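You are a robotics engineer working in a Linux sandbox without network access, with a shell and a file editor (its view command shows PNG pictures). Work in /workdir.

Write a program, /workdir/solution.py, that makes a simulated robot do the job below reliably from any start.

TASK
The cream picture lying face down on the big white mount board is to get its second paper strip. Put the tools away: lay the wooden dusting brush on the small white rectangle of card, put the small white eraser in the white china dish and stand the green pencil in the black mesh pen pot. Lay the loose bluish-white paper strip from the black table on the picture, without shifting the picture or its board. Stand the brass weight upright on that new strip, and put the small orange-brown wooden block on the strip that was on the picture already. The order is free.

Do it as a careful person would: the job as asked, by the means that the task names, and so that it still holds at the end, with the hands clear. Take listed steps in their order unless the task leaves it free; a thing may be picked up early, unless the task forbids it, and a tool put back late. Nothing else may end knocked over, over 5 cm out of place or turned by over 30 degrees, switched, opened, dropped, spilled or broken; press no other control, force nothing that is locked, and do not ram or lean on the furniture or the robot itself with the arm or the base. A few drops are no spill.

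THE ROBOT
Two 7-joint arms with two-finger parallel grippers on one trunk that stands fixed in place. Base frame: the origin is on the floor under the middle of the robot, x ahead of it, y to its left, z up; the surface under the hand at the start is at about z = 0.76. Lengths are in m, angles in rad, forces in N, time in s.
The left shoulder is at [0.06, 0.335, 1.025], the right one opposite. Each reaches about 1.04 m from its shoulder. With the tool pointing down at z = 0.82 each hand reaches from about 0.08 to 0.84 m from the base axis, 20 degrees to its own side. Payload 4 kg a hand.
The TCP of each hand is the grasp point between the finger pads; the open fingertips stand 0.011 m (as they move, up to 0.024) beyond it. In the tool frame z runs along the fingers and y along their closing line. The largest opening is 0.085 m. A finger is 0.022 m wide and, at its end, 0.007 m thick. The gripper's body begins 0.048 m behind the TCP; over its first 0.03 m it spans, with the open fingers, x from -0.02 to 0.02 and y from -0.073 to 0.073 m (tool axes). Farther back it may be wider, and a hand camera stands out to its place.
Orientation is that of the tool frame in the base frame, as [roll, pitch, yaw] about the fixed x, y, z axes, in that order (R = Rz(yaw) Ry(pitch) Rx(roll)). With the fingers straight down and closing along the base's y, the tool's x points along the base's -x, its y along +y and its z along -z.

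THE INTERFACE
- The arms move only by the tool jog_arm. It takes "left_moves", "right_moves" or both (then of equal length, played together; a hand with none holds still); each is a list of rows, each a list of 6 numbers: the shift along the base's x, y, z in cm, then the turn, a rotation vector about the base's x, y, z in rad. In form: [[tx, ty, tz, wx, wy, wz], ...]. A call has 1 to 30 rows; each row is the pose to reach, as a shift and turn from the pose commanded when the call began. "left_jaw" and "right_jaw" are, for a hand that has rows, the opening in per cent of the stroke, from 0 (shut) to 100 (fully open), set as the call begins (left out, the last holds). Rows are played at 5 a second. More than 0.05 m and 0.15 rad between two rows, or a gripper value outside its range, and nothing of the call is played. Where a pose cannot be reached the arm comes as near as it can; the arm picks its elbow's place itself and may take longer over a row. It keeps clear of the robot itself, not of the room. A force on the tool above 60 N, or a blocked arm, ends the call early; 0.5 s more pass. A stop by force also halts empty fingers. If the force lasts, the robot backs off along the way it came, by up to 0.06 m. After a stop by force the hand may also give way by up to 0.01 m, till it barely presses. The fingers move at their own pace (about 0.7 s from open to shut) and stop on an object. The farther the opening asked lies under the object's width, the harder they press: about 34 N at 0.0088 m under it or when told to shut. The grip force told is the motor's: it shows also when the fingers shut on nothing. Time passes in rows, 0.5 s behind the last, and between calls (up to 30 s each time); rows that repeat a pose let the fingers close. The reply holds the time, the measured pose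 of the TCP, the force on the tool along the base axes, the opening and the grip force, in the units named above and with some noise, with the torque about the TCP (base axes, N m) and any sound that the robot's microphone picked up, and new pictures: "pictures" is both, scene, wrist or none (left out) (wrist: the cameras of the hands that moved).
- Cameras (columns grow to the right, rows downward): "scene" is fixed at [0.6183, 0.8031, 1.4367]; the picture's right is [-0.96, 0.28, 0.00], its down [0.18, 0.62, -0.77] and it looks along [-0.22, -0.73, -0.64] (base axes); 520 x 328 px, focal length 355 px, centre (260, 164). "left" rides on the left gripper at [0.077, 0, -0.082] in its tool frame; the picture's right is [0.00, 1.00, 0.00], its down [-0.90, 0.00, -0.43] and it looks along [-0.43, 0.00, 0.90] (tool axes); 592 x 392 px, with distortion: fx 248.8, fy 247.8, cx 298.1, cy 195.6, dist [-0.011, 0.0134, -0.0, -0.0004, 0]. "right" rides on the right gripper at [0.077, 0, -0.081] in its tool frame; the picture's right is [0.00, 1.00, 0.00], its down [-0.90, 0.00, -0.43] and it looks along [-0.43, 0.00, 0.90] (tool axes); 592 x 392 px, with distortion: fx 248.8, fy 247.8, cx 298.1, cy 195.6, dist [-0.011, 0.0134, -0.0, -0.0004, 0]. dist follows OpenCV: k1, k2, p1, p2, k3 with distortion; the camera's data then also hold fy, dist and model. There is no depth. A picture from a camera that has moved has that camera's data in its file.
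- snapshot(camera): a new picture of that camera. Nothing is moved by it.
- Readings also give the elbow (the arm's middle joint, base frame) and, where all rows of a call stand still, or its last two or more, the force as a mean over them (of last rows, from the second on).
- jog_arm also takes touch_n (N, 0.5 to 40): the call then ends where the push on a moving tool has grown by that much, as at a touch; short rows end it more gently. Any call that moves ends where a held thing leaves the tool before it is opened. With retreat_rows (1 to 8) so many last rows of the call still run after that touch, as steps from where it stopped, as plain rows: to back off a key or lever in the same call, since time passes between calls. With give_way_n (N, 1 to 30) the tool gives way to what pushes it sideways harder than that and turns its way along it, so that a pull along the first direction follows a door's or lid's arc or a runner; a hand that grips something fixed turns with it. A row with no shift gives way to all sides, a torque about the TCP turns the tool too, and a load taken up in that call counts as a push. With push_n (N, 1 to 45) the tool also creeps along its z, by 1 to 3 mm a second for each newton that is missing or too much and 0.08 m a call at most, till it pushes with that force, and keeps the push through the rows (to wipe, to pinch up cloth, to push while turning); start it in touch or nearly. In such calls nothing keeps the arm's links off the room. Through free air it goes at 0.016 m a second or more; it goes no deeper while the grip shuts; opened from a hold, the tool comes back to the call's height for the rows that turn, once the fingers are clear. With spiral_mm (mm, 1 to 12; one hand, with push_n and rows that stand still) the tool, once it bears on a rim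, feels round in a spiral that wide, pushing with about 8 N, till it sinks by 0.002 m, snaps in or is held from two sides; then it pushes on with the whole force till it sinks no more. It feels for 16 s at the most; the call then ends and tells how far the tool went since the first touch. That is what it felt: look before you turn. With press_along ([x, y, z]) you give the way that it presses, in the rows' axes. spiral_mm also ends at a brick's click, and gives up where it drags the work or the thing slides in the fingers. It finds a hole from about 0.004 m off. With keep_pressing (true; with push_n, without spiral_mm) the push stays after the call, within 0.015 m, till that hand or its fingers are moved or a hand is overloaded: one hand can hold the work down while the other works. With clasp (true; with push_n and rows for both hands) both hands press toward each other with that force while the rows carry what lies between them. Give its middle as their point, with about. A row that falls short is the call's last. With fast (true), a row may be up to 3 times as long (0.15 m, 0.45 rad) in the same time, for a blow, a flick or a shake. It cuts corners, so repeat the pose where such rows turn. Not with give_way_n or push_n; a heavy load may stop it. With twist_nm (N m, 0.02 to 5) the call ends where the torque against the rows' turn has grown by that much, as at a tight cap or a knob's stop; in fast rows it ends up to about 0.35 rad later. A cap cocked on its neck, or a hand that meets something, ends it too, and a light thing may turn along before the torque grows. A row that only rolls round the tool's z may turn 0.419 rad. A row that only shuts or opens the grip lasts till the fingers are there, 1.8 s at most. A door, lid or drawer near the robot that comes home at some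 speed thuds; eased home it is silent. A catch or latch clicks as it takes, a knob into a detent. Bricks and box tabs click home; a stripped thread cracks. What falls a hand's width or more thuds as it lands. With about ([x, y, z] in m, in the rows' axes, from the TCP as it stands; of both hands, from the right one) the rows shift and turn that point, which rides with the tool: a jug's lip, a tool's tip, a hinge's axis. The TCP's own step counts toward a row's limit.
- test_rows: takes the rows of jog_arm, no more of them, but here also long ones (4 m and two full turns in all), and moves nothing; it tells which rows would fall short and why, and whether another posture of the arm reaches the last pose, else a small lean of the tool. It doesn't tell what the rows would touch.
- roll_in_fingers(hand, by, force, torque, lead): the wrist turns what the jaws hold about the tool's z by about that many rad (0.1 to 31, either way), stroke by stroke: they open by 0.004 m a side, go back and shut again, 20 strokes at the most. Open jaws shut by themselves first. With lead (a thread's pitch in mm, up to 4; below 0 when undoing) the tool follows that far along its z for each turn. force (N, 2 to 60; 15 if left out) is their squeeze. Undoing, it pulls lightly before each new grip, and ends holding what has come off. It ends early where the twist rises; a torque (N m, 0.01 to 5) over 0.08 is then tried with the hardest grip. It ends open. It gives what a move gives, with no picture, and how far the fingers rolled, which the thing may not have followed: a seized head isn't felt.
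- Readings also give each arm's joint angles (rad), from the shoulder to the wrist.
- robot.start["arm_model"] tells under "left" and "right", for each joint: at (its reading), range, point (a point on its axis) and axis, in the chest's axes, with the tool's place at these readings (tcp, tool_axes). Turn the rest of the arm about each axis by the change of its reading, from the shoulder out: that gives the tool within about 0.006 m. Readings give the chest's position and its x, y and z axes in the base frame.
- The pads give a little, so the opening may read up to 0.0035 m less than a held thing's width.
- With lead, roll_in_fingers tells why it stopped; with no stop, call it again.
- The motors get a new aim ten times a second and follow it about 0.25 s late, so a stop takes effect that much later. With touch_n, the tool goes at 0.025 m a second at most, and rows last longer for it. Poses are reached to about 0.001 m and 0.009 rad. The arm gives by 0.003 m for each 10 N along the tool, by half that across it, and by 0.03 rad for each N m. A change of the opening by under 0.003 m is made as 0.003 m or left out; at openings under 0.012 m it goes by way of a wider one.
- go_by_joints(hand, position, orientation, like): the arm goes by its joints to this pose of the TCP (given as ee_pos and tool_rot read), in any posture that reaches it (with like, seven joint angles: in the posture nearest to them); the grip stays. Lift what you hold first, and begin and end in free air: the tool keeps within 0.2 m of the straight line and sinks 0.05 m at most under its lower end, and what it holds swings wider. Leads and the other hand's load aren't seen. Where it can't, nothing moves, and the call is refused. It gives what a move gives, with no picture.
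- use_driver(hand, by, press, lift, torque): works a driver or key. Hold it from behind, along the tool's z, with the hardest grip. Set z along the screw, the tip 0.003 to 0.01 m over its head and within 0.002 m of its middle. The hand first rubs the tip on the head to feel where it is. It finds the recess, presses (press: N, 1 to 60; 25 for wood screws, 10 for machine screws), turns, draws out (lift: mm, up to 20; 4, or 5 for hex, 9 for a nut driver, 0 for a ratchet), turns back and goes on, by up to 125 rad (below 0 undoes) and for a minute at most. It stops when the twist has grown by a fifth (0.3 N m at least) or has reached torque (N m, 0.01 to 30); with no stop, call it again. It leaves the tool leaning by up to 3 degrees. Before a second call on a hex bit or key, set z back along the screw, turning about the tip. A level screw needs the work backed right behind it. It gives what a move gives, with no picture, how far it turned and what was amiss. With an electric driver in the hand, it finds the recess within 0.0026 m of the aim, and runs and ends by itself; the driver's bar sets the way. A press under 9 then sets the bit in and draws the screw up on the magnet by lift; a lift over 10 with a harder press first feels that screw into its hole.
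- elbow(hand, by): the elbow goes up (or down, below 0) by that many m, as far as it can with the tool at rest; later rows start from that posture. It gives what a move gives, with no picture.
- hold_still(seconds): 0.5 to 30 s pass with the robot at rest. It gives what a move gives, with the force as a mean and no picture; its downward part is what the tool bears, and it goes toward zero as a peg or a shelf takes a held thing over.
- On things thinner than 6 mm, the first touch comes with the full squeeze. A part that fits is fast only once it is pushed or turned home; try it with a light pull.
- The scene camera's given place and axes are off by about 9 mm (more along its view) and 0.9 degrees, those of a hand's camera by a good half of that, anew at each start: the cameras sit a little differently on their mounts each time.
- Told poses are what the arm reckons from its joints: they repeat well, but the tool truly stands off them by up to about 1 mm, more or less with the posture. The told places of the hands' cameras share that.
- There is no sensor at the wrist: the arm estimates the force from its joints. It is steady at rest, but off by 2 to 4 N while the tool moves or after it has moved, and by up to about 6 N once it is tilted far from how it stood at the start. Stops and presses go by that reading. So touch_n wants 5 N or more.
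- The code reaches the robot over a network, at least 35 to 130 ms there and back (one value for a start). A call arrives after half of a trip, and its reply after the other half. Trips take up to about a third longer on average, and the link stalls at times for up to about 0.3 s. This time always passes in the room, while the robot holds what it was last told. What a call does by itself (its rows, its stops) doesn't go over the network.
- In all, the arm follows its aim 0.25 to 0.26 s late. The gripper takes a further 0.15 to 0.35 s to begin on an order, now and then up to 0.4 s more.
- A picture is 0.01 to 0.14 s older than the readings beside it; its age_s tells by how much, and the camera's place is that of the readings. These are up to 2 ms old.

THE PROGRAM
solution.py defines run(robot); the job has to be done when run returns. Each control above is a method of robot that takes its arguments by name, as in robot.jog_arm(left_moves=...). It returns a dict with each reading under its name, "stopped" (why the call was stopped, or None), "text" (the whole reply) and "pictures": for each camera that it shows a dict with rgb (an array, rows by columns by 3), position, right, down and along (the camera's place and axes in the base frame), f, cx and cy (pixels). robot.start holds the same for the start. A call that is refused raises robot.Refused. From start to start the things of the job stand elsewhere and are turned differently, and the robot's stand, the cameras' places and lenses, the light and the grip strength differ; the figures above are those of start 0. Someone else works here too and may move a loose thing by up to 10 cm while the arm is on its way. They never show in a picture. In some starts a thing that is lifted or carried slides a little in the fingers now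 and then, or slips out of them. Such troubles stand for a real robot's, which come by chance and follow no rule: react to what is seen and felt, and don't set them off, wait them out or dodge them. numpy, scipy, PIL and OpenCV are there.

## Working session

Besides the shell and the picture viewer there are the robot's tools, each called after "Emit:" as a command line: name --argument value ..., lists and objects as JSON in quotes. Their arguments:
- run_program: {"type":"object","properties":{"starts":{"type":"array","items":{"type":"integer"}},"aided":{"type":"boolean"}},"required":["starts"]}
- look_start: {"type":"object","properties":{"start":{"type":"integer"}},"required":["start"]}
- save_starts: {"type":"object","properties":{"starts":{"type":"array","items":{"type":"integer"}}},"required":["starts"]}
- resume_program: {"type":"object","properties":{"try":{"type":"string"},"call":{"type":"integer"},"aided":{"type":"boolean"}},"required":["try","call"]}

Start 0 reads:
time: 0.0
left_ee_pos: [0.4003, 0.2262, 1.1085]
left_tool_rot: [-3.141, 0.0, 3.14]
left_ft_force: [0.0, 0.0, 0.0]
left_torque: [0.0, 0.0, 0.0]
left_gripper_width: 0.0853
left_grip_force: 0.1
left_joint angles: [-0.049, 0.12, -0.393, 1.539, 0.045, 1.491, 2.798]
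left_elbow: [0.1081, 0.3378, 1.4429]
right_ee_pos: [0.4428, -0.123, 1.1216]
right_tool_rot: [-3.141, 0.002, 3.141]
right_ft_force: [0.0, 0.0, 0.0]
right_torque: [0.0, 0.0, 0.0]
right_gripper_width: 0.0853
right_grip_force: 0.1
right_joint angles: [0.232, 0.318, -0.389, 1.258, 0.12, 1.587, 2.541]
right_elbow: [0.1871, -0.3062, 1.4251]
chest position: [-0.0001, 0.0002, 1.0249]
chest axes: [[1.0, -0.0002, 0.0], [0.0002, 1.0, 0.0], [0.0, 0.0, 1.0]]
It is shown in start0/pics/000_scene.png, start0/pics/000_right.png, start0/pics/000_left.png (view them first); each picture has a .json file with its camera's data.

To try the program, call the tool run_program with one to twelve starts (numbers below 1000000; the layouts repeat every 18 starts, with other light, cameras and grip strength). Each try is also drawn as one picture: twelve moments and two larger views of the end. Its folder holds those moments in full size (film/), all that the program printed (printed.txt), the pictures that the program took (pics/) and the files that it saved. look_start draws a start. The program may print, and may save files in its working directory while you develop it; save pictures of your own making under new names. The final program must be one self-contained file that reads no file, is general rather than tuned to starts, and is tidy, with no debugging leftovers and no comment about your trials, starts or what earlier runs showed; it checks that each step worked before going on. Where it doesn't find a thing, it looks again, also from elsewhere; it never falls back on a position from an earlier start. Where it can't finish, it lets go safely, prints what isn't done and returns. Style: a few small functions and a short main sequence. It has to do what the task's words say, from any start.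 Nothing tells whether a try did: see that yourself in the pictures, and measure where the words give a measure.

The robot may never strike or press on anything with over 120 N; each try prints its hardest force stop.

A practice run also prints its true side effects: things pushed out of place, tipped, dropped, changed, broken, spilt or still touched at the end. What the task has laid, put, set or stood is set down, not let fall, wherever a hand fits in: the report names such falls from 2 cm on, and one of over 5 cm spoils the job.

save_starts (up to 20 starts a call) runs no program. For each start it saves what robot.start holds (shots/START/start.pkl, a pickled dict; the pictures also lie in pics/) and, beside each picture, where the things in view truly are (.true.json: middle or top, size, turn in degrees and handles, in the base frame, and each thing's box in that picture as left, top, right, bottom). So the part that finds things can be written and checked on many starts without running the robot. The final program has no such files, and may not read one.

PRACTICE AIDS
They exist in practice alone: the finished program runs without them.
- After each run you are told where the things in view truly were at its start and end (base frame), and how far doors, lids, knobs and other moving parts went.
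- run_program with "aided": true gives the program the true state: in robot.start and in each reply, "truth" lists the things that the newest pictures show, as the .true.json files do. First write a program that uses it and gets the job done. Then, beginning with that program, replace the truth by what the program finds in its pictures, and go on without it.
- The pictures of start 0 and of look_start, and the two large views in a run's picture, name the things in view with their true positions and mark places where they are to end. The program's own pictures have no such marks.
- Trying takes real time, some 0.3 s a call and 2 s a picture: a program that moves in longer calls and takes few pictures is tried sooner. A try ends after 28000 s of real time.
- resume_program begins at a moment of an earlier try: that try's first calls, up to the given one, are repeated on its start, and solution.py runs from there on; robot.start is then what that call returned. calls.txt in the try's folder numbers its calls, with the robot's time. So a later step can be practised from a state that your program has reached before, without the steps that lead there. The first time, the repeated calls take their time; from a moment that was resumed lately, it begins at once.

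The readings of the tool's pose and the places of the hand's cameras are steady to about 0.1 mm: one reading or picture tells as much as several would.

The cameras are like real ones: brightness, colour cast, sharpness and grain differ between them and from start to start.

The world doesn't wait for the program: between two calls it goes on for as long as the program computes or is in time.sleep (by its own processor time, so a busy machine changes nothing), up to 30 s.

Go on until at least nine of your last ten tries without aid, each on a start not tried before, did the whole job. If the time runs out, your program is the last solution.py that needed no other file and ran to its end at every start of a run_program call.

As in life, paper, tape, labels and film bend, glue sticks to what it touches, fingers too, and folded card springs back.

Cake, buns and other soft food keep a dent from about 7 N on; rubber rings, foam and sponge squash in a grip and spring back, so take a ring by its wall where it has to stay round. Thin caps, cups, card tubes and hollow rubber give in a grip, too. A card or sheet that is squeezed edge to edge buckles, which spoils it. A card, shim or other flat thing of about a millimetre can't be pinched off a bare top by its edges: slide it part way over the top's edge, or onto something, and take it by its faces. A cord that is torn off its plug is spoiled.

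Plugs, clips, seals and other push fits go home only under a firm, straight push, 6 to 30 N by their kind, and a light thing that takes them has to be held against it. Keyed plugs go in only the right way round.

```bash
cd /workdir && ls -laR . | head -50 && cat start0/pics/*.json && nproc && free -g && python3 -c "import sys, numpy, scipy, cv2, PIL; print(sys.version, numpy.__version__, scipy.__version__, cv2.__version__, PIL.__version__)"; pip list 2>/dev/null
```

```text
.:
total 16
drwxr-xr-x  4 agent agent 4096 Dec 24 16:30 .
drwxr-xr-x 22 root  root  4096 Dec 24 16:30 ..
drwxr-xr-x  2 agent agent 4096 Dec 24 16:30 pics
drwxr-xr-x  3 agent agent 4096 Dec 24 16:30 start0

./pics:
total 8
drwxr-xr-x 2 agent agent 4096 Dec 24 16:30 .
drwxr-xr-x 4 agent agent 4096 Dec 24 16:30 ..

./start0:
total 12
drwxr-xr-x 3 agent agent 4096 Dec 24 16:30 .
drwxr-xr-x 4 agent agent 4096 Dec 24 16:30 ..
drwxr-xr-x 2 agent agent 4096 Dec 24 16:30 pics

./start0/pics:
total 1004
drwxr-xr-x 2 agent agent   4096 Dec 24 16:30 .
drwxr-xr-x 3 agent agent   4096 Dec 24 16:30 ..
-rw-r--r-- 1 agent agent    270 Jan  1  1970 000_left.json
-rw-r--r-- 1 agent agent 356106 Jan  1  1970 000_left.png
-rw-r--r-- 1 agent agent    273 Jan  1  1970 000_right.json
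-rw-r--r-- 1 agent agent 361506 Jan  1  1970 000_right.png
-rw-r--r-- 1 agent agent    197 Jan  1  1970 000_scene.json
-rw-r--r-- 1 agent agent 285160 Jan  1  1970 000_scene.png
{"position": [0.3234, 0.226, 1.1899], "right": [0.001, 1.0, 0.0001], "down": [0.9027, -0.0009, 0.4304], "along": [0.4304, -0.0004, -0.9027], "f": 248.8, "cx": 298.1, "cy": 195.6, "fy": 247.8, "dist": [-0.011, 0.0134, -0.0, -0.0004, 0], "model": "radial", "age_s": 0.029}{"position": [0.3658, -0.1242, 1.2021], "right": [0.0001, 1.0, -0.0005], "down": [0.9019, 0.0002, 0.4319], "along": [0.4319, -0.0005, -0.9019], "f": 248.8, "cx": 298.1, "cy": 195.6, "fy": 247.8, "dist": [-0.011, 0.0134, -0.0, -0.0004, 0], "model": "radial", "age_s": 0.048}{"position": [0.6183, 0.8031, 1.4367], "right": [-0.9593, 0.2824, 0.0], "down": [0.1815, 0.6165, -0.7661], "along": [-0.2163, -0.735, -0.6427], "f": 354.6, "cx": 260.0, "cy": 164.0, "age_s": 0.048}2
               total        used        free      shared  buff/cache   available
Mem:               3           0           3           0           0           3
Swap:              0           0           0
3.13.15 (main, Aug  5 2026, 12:25:43) [GCC 15.3.0] 2.3.5 1.16.1 4.12.0 12.3.0
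```

View /workdir/start0/pics/000_scene.png

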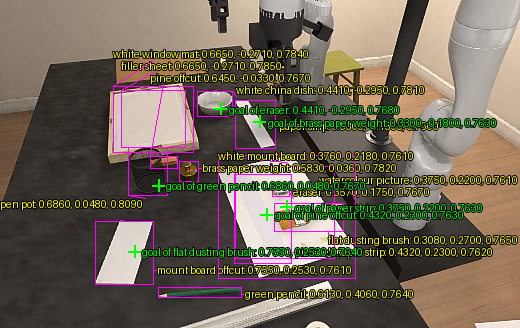

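View /workdir/start0/pics/000_right.png

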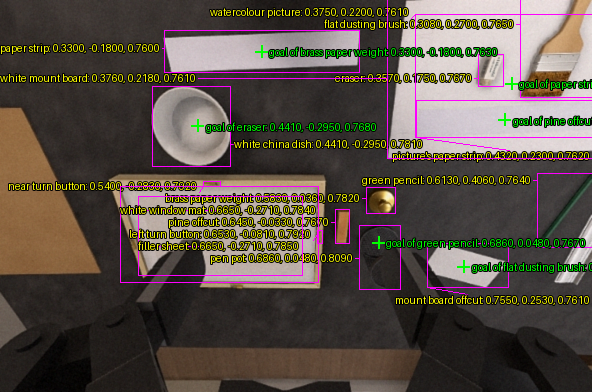

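View /workdir/start0/pics/000_left.png

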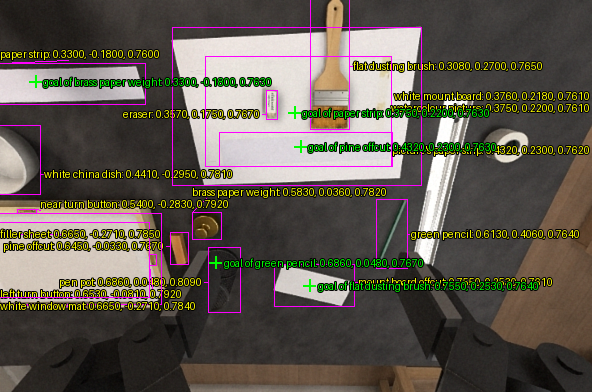

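Emit:
save_starts --starts '[0,1,2,3,4,5,6,7,8,9,10,11,12,13,14,15,16,17]'

```text
shots/0: start.pkl, pics/000_scene.true.json, pics/000_right.true.json, pics/000_left.true.json
shots/1: start.pkl, pics/000_scene.true.json, pics/000_right.true.json, pics/000_left.true.json
shots/2: start.pkl, pics/000_scene.true.json, pics/000_right.true.json, pics/000_left.true.json
shots/3: start.pkl, pics/000_scene.true.json, pics/000_right.true.json, pics/000_left.true.json
shots/4: start.pkl, pics/000_scene.true.json, pics/000_right.true.json, pics/000_left.true.json
shots/5: start.pkl, pics/000_scene.true.json, pics/000_right.true.json, pics/000_left.true.json
shots/6: start.pkl, pics/000_scene.true.json, pics/000_right.true.json, pics/000_left.true.json
shots/7: start.pkl, pics/000_scene.true.json, pics/000_right.true.json, pics/000_left.true.json
shots/8: start.pkl, pics/000_scene.true.json, pics/000_right.true.json, pics/000_left.true.json
shots/9: start.pkl, pics/000_scene.true.json, pics/000_right.true.json, pics/000_left.true.json
shots/10: start.pkl, pics/000_scene.true.json, pics/000_right.true.json, pics/000_left.true.json
shots/11: start.pkl, pics/000_scene.true.json, pics/000_right.true.json, pics/000_left.true.json
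shots/12: start.pkl, pics/000_scene.true.json, pics/000_right.true.json, pics/000_left.true.json
shots/13: start.pkl, pics/000_scene.true.json, pics/000_right.true.json, pics/000_left.true.json
shots/14: start.pkl, pics/000_scene.true.json, pics/000_right.true.json, pics/000_left.true.json
shots/15: start.pkl, pics/000_scene.true.json, pics/000_right.true.json, pics/000_left.true.json
shots/16: start.pkl, pics/000_scene.true.json, pics/000_right.true.json, pics/000_left.true.json
shots/17: start.pkl, pics/000_scene.true.json, pics/000_right.true.json, pics/000_left.true.json
```

```bash
cd /workdir && ls -R shots/0 && cat shots/0/pics/000_scene.true.json && python3 -c "
import pickle
s=pickle.load(open('shots/0/start.pkl','rb'))
for k,v in s.items():
    if k=='pictures':
        for c,p in v.items():
            print(c,{kk:(vv.shape if hasattr(vv,'shape') else vv) for kk,vv in p.items()})
    else: print(k,v)
"
```

```text
shots/0:
pics
start.pkl

shots/0/pics:
000_left.json
000_left.png
000_left.true.json
000_right.json
000_right.png
000_right.true.json
000_scene.json
000_scene.png
000_scene.true.json
{"time_s": 0.0, "things": [{"name": "flat dusting brush", "centre": [0.308, 0.27, 0.765], "size": [0.175, 0.058, 0.009], "yaw": 0.0, "tilt": 1, "foot_top_z": [0.76, 0.77], "handles": [[0.27, 0.27, 0.765]], "box": [274, 203, 343, 231]}, {"name": "mount board offcut", "centre": [0.755, 0.253, 0.761], "size": [0.08, 0.17, 0.001], "yaw": 163.0, "tilt": 0, "foot_top_z": [0.76, 0.761], "box": [95, 221, 153, 284]}, {"name": "eraser", "centre": [0.357, 0.175, 0.767], "size": [0.043, 0.017, 0.013], "yaw": -4.0, "tilt": 0, "foot_top_z": [0.76, 0.773], "box": [272, 187, 289, 196]}, {"name": "white china dish", "centre": [0.441, -0.295, 0.781], "size": [0.124, 0.121, 0.041], "yaw":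 -168.0, "tilt": 0, "foot_top_z": [0.76, 0.801], "box": [197, 91, 232, 116]}, {"name": "green pencil", "centre": [0.613, 0.406, 0.764], "size": [0.17, 0.008, 0.007], "yaw": -11.0, "tilt": 0, "foot_top_z": [0.76, 0.767], "box": [158, 287, 241, 297]}, {"name": "pen pot", "centre": [0.686, 0.048, 0.809], "size": [0.08, 0.08, 0.098], "yaw": 148.0, "tilt": 0, "foot_top_z": [0.76, 0.858], "box": [128, 147, 167, 195]}, {"name": "paper strip", "centre": [0.33, -0.18, 0.76], "corners": [[0.358, -0.328, 0.761], [0.348, -0.031, 0.761], [0.302, -0.032, 0.76], [0.312, -0.329, 0.76]], "top_z": 0.762, "own_corners": [[0.302, -0.032, 0.76], [0.312, -0.329, 0.76], [0.358, -0.328, 0.761], [0.348, -0.031, 0.761]], "lies_open": 1.0, "box": [235, 100, 275, 148]}, {"name": "watercolour picture", "centre": [0.375, 0.22, 0.761], "corners": [[0.462, 0.082, 0.762], [0.451, 0.365, 0.762], [0.287, 0.359, 0.762], [0.298, 0.076, 0.762]], "top_z": 0.762, "own_corners": [[0.287, 0.359, 0.762], [0.298, 0.076, 0.762], [0.462, 0.082, 0.762], [0.451, 0.365, 0.762]], "lies_open": 1.0, "box": [235, 166, 334, 258]}, {"name": "brass paper weight", "centre": [0.583, 0.036, 0.782], "size": [0.05, 0.05, 0.044], "yaw": -160.0, "tilt": 0, "foot_top_z": [0.76, 0.804], "box": [179, 161, 198, 181]}, {"name": "pine offcut", "centre": [0.645, -0.033, 0.767], "size": [0.075, 0.02, 0.014], "yaw": -1.0, "tilt": 0, "foot_top_z": [0.76, 0.774], "box": [150, 156, 177, 168]}, {"name": "picture's paper strip", "centre": [0.432, 0.23, 0.762], "corners": [[0.462, 0.083, 0.762], [0.449, 0.38, 0.762], [0.403, 0.378, 0.763], [0.415, 0.081, 0.763]], "top_z": 0.763, "own_corners": [[0.403, 0.378, 0.763], [0.415, 0.081, 0.763], [0.462, 0.083, 0.762], [0.449, 0.38, 0.762]], "lies_open": 1.0, "box": [234, 174, 291, 263]}, {"name": "white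 mount board", "centre": [0.376, 0.218, 0.761], "size": [0.365, 0.234, 0.001], "yaw": -88.0, "tilt": 0, "foot_top_z": [0.76, 0.761], "box": [218, 155, 355, 278]}, {"name": "near turn button", "centre": [0.54, -0.283, 0.792], "handles": [[0.54, -0.288, 0.794]], "moves": "turns", "axis": [0.0, 0.0, 1.0], "pivot": [0.54, -0.271, 0.79], "now": 0.0, "shut_open": [0.0, 90.0]}, {"name": "left turn button", "centre": [0.653, -0.081, 0.792], "handles": [[0.648, -0.081, 0.794]], "moves": "turns", "axis": [0.0, 0.0, 1.0], "pivot": [0.665, -0.081, 0.79], "now": 0.0, "shut_open": [0.0, 90.0]}, {"name": "filler sheet", "centre": [0.665, -0.271, 0.785], "corners": [[0.76, -0.426, 0.785], [0.76, -0.116, 0.785], [0.57, -0.116, 0.785], [0.57, -0.426, 0.785]], "top_z": 0.786, "own_corners": [[0.57, -0.116, 0.785], [0.57, -0.426, 0.785], [0.76, -0.426, 0.785], [0.76, -0.116, 0.785]], "lies_open": 1.0, "box": [121, 90, 185, 147]}, {"name": "white window mat", "centre": [0.665, -0.271, 0.784], "size": [0.365, 0.234, 0.001], "yaw": -90.0, "tilt": 0, "foot_top_z": [0.783, 0.785], "box": [113, 86, 193, 152]}]}stopped None
text time: 0.0
left_ee_pos: [0.4003, 0.2262, 1.1085]
left_tool_rot: [-3.141, 0.0, 3.14]
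left_ft_force: [0.0, 0.0, 0.0]
left_torque: [0.0, 0.0, 0.0]
left_gripper_width: 0.0853
left_grip_force: 0.1
left_joint angles: [-0.049, 0.12, -0.393, 1.539, 0.045, 1.491, 2.798]
left_elbow: [0.1081, 0.3378, 1.4429]
right_ee_pos: [0.4428, -0.123, 1.1216]
right_tool_rot: [-3.141, 0.002, 3.141]
right_ft_force: [0.0, 0.0, 0.0]
right_torque: [0.0, 0.0, 0.0]
right_gripper_width: 0.0853
right_grip_force: 0.1
right_joint angles: [0.232, 0.318, -0.389, 1.258, 0.12, 1.587, 2.541]
right_elbow: [0.1871, -0.3062, 1.4251]
chest position: [-0.0001, 0.0002, 1.0249]
chest axes: [[1.0, -0.0002, 0.0], [0.0002, 1.0, 0.0], [0.0, 0.0, 1.0]]
time 0.0
left_ee_pos [0.4003, 0.2262, 1.1085]
left_tool_rot [-3.141, 0.0, 3.14]
left_ft_force [0.0, 0.0, 0.0]
left_torque [0.0, 0.0, 0.0]
left_gripper_width 0.0853
left_grip_force 0.1
left_joint angles [-0.049, 0.12, -0.393, 1.539, 0.045, 1.491, 2.798]
left_elbow [0.1081, 0.3378, 1.4429]
right_ee_pos [0.4428, -0.123, 1.1216]
right_tool_rot [-3.141, 0.002, 3.141]
right_ft_force [0.0, 0.0, 0.0]
right_torque [0.0, 0.0, 0.0]
right_gripper_width 0.0853
right_grip_force 0.1
right_joint angles [0.232, 0.318, -0.389, 1.258, 0.12, 1.587, 2.541]
right_elbow [0.1871, -0.3062, 1.4251]
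chest position [-0.0001, 0.0002, 1.0249]
chest axes [[1.0, -0.0002, 0.0], [0.0002, 1.0, 0.0], [0.0, 0.0, 1.0]]
scene {'position': (3,), 'right': (3,), 'down': (3,), 'along': (3,), 'f': 354.6, 'cx': 260.0, 'cy': 164.0, 'age_s': 0.048, 'rgb': (328, 520, 3)}
right {'position': (3,), 'right': (3,), 'down': (3,), 'along': (3,), 'f': 248.8, 'cx': 298.1, 'cy': 195.6, 'fy': 247.8, 'dist': (5,), 'model': 'radial', 'age_s': 0.048, 'rgb': (392, 592, 3)}
left {'position': (3,), 'right': (3,), 'down': (3,), 'along': (3,), 'f': 248.8, 'cx': 298.1, 'cy': 195.6, 'fy': 247.8, 'dist': (5,), 'model': 'radial', 'age_s': 0.029, 'rgb': (392, 592, 3)}
arm_model {'left': {'at': [-0.04939, 0.12008, -0.3927, 1.53973, 0.04625, 1.49103, 2.79794], 'range': [[-3.05433, 3.05433], [-2.19911, 2.19911], [-3.05433, 3.05433], [0.03491, 2.53073], [-3.05433, 3.05433], [-2.04204, 2.04204], [-3.05433, 3.05433]], 'point': [[0.06, 0.33, -0.1284], [0.0597, 0.3354, 0.0], [0.0846, 0.343, 0.2089], [0.1077, 0.3382, 0.418], [0.3011, 0.2621, 0.4017], [0.4004, 0.2263, 0.3932], [0.4004, 0.2261, 0.2258]], 'axis': [[0.0, 0.0, -1.0], [-0.0494, 0.9988, 0.0], [0.1197, 0.0059, 0.9928], [0.3338, 0.9415, -0.0459], [0.9383, -0.3366, -0.0798], [0.3377, 0.9413, 0.0002], [0.0, 0.0002, -1.0]], 'slides': [False, False, False, False, False, False, False], 'tcp': [0.4004, 0.2262, 0.0837], 'tool_axes': [[-1.0, 0.0008, 0.0], [0.0008, 1.0, 0.0002], [0.0, 0.0002, -1.0]]}, 'right': {'at': [0.23213, 0.31765, -0.38851, 1.25908, 0.1199, 1.58616, 2.54068], 'range': [[-3.05433, 3.05433], [-2.19911, 2.19911], [-3.05433, 3.05433], [0.03491, 2.53073], [-3.05433, 3.05433], [-2.04204, 2.04204], [-3.05433, 3.05433]], 'point': [[0.06, -0.33, -0.1284], [0.0612, -0.3352, 0.0], [0.1266, -0.3263, 0.1999], [0.187, -0.306, 0.4005], [0.3553, -0.1829, 0.4046],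 [0.4425, -0.1229, 0.4064], [0.4427, -0.1228, 0.2389]], 'axis': [[0.0, 0.0, 1.0], [-0.2301, 0.9732, 0.0], [-0.3039, -0.0719, -0.95], [-0.5631, 0.8179, 0.1183], [-0.8247, -0.5654, -0.0164], [-0.5655, 0.8248, -0.0014], [-0.0016, 0.0006, 1.0]], 'slides': [False, False, False, False, False, False, False], 'tcp': [0.4429, -0.1229, 0.0969], 'tool_axes': [[-1.0, 0.0, -0.0016], [0.0, 1.0, -0.0006], [0.0016, -0.0006, -1.0]]}}
```

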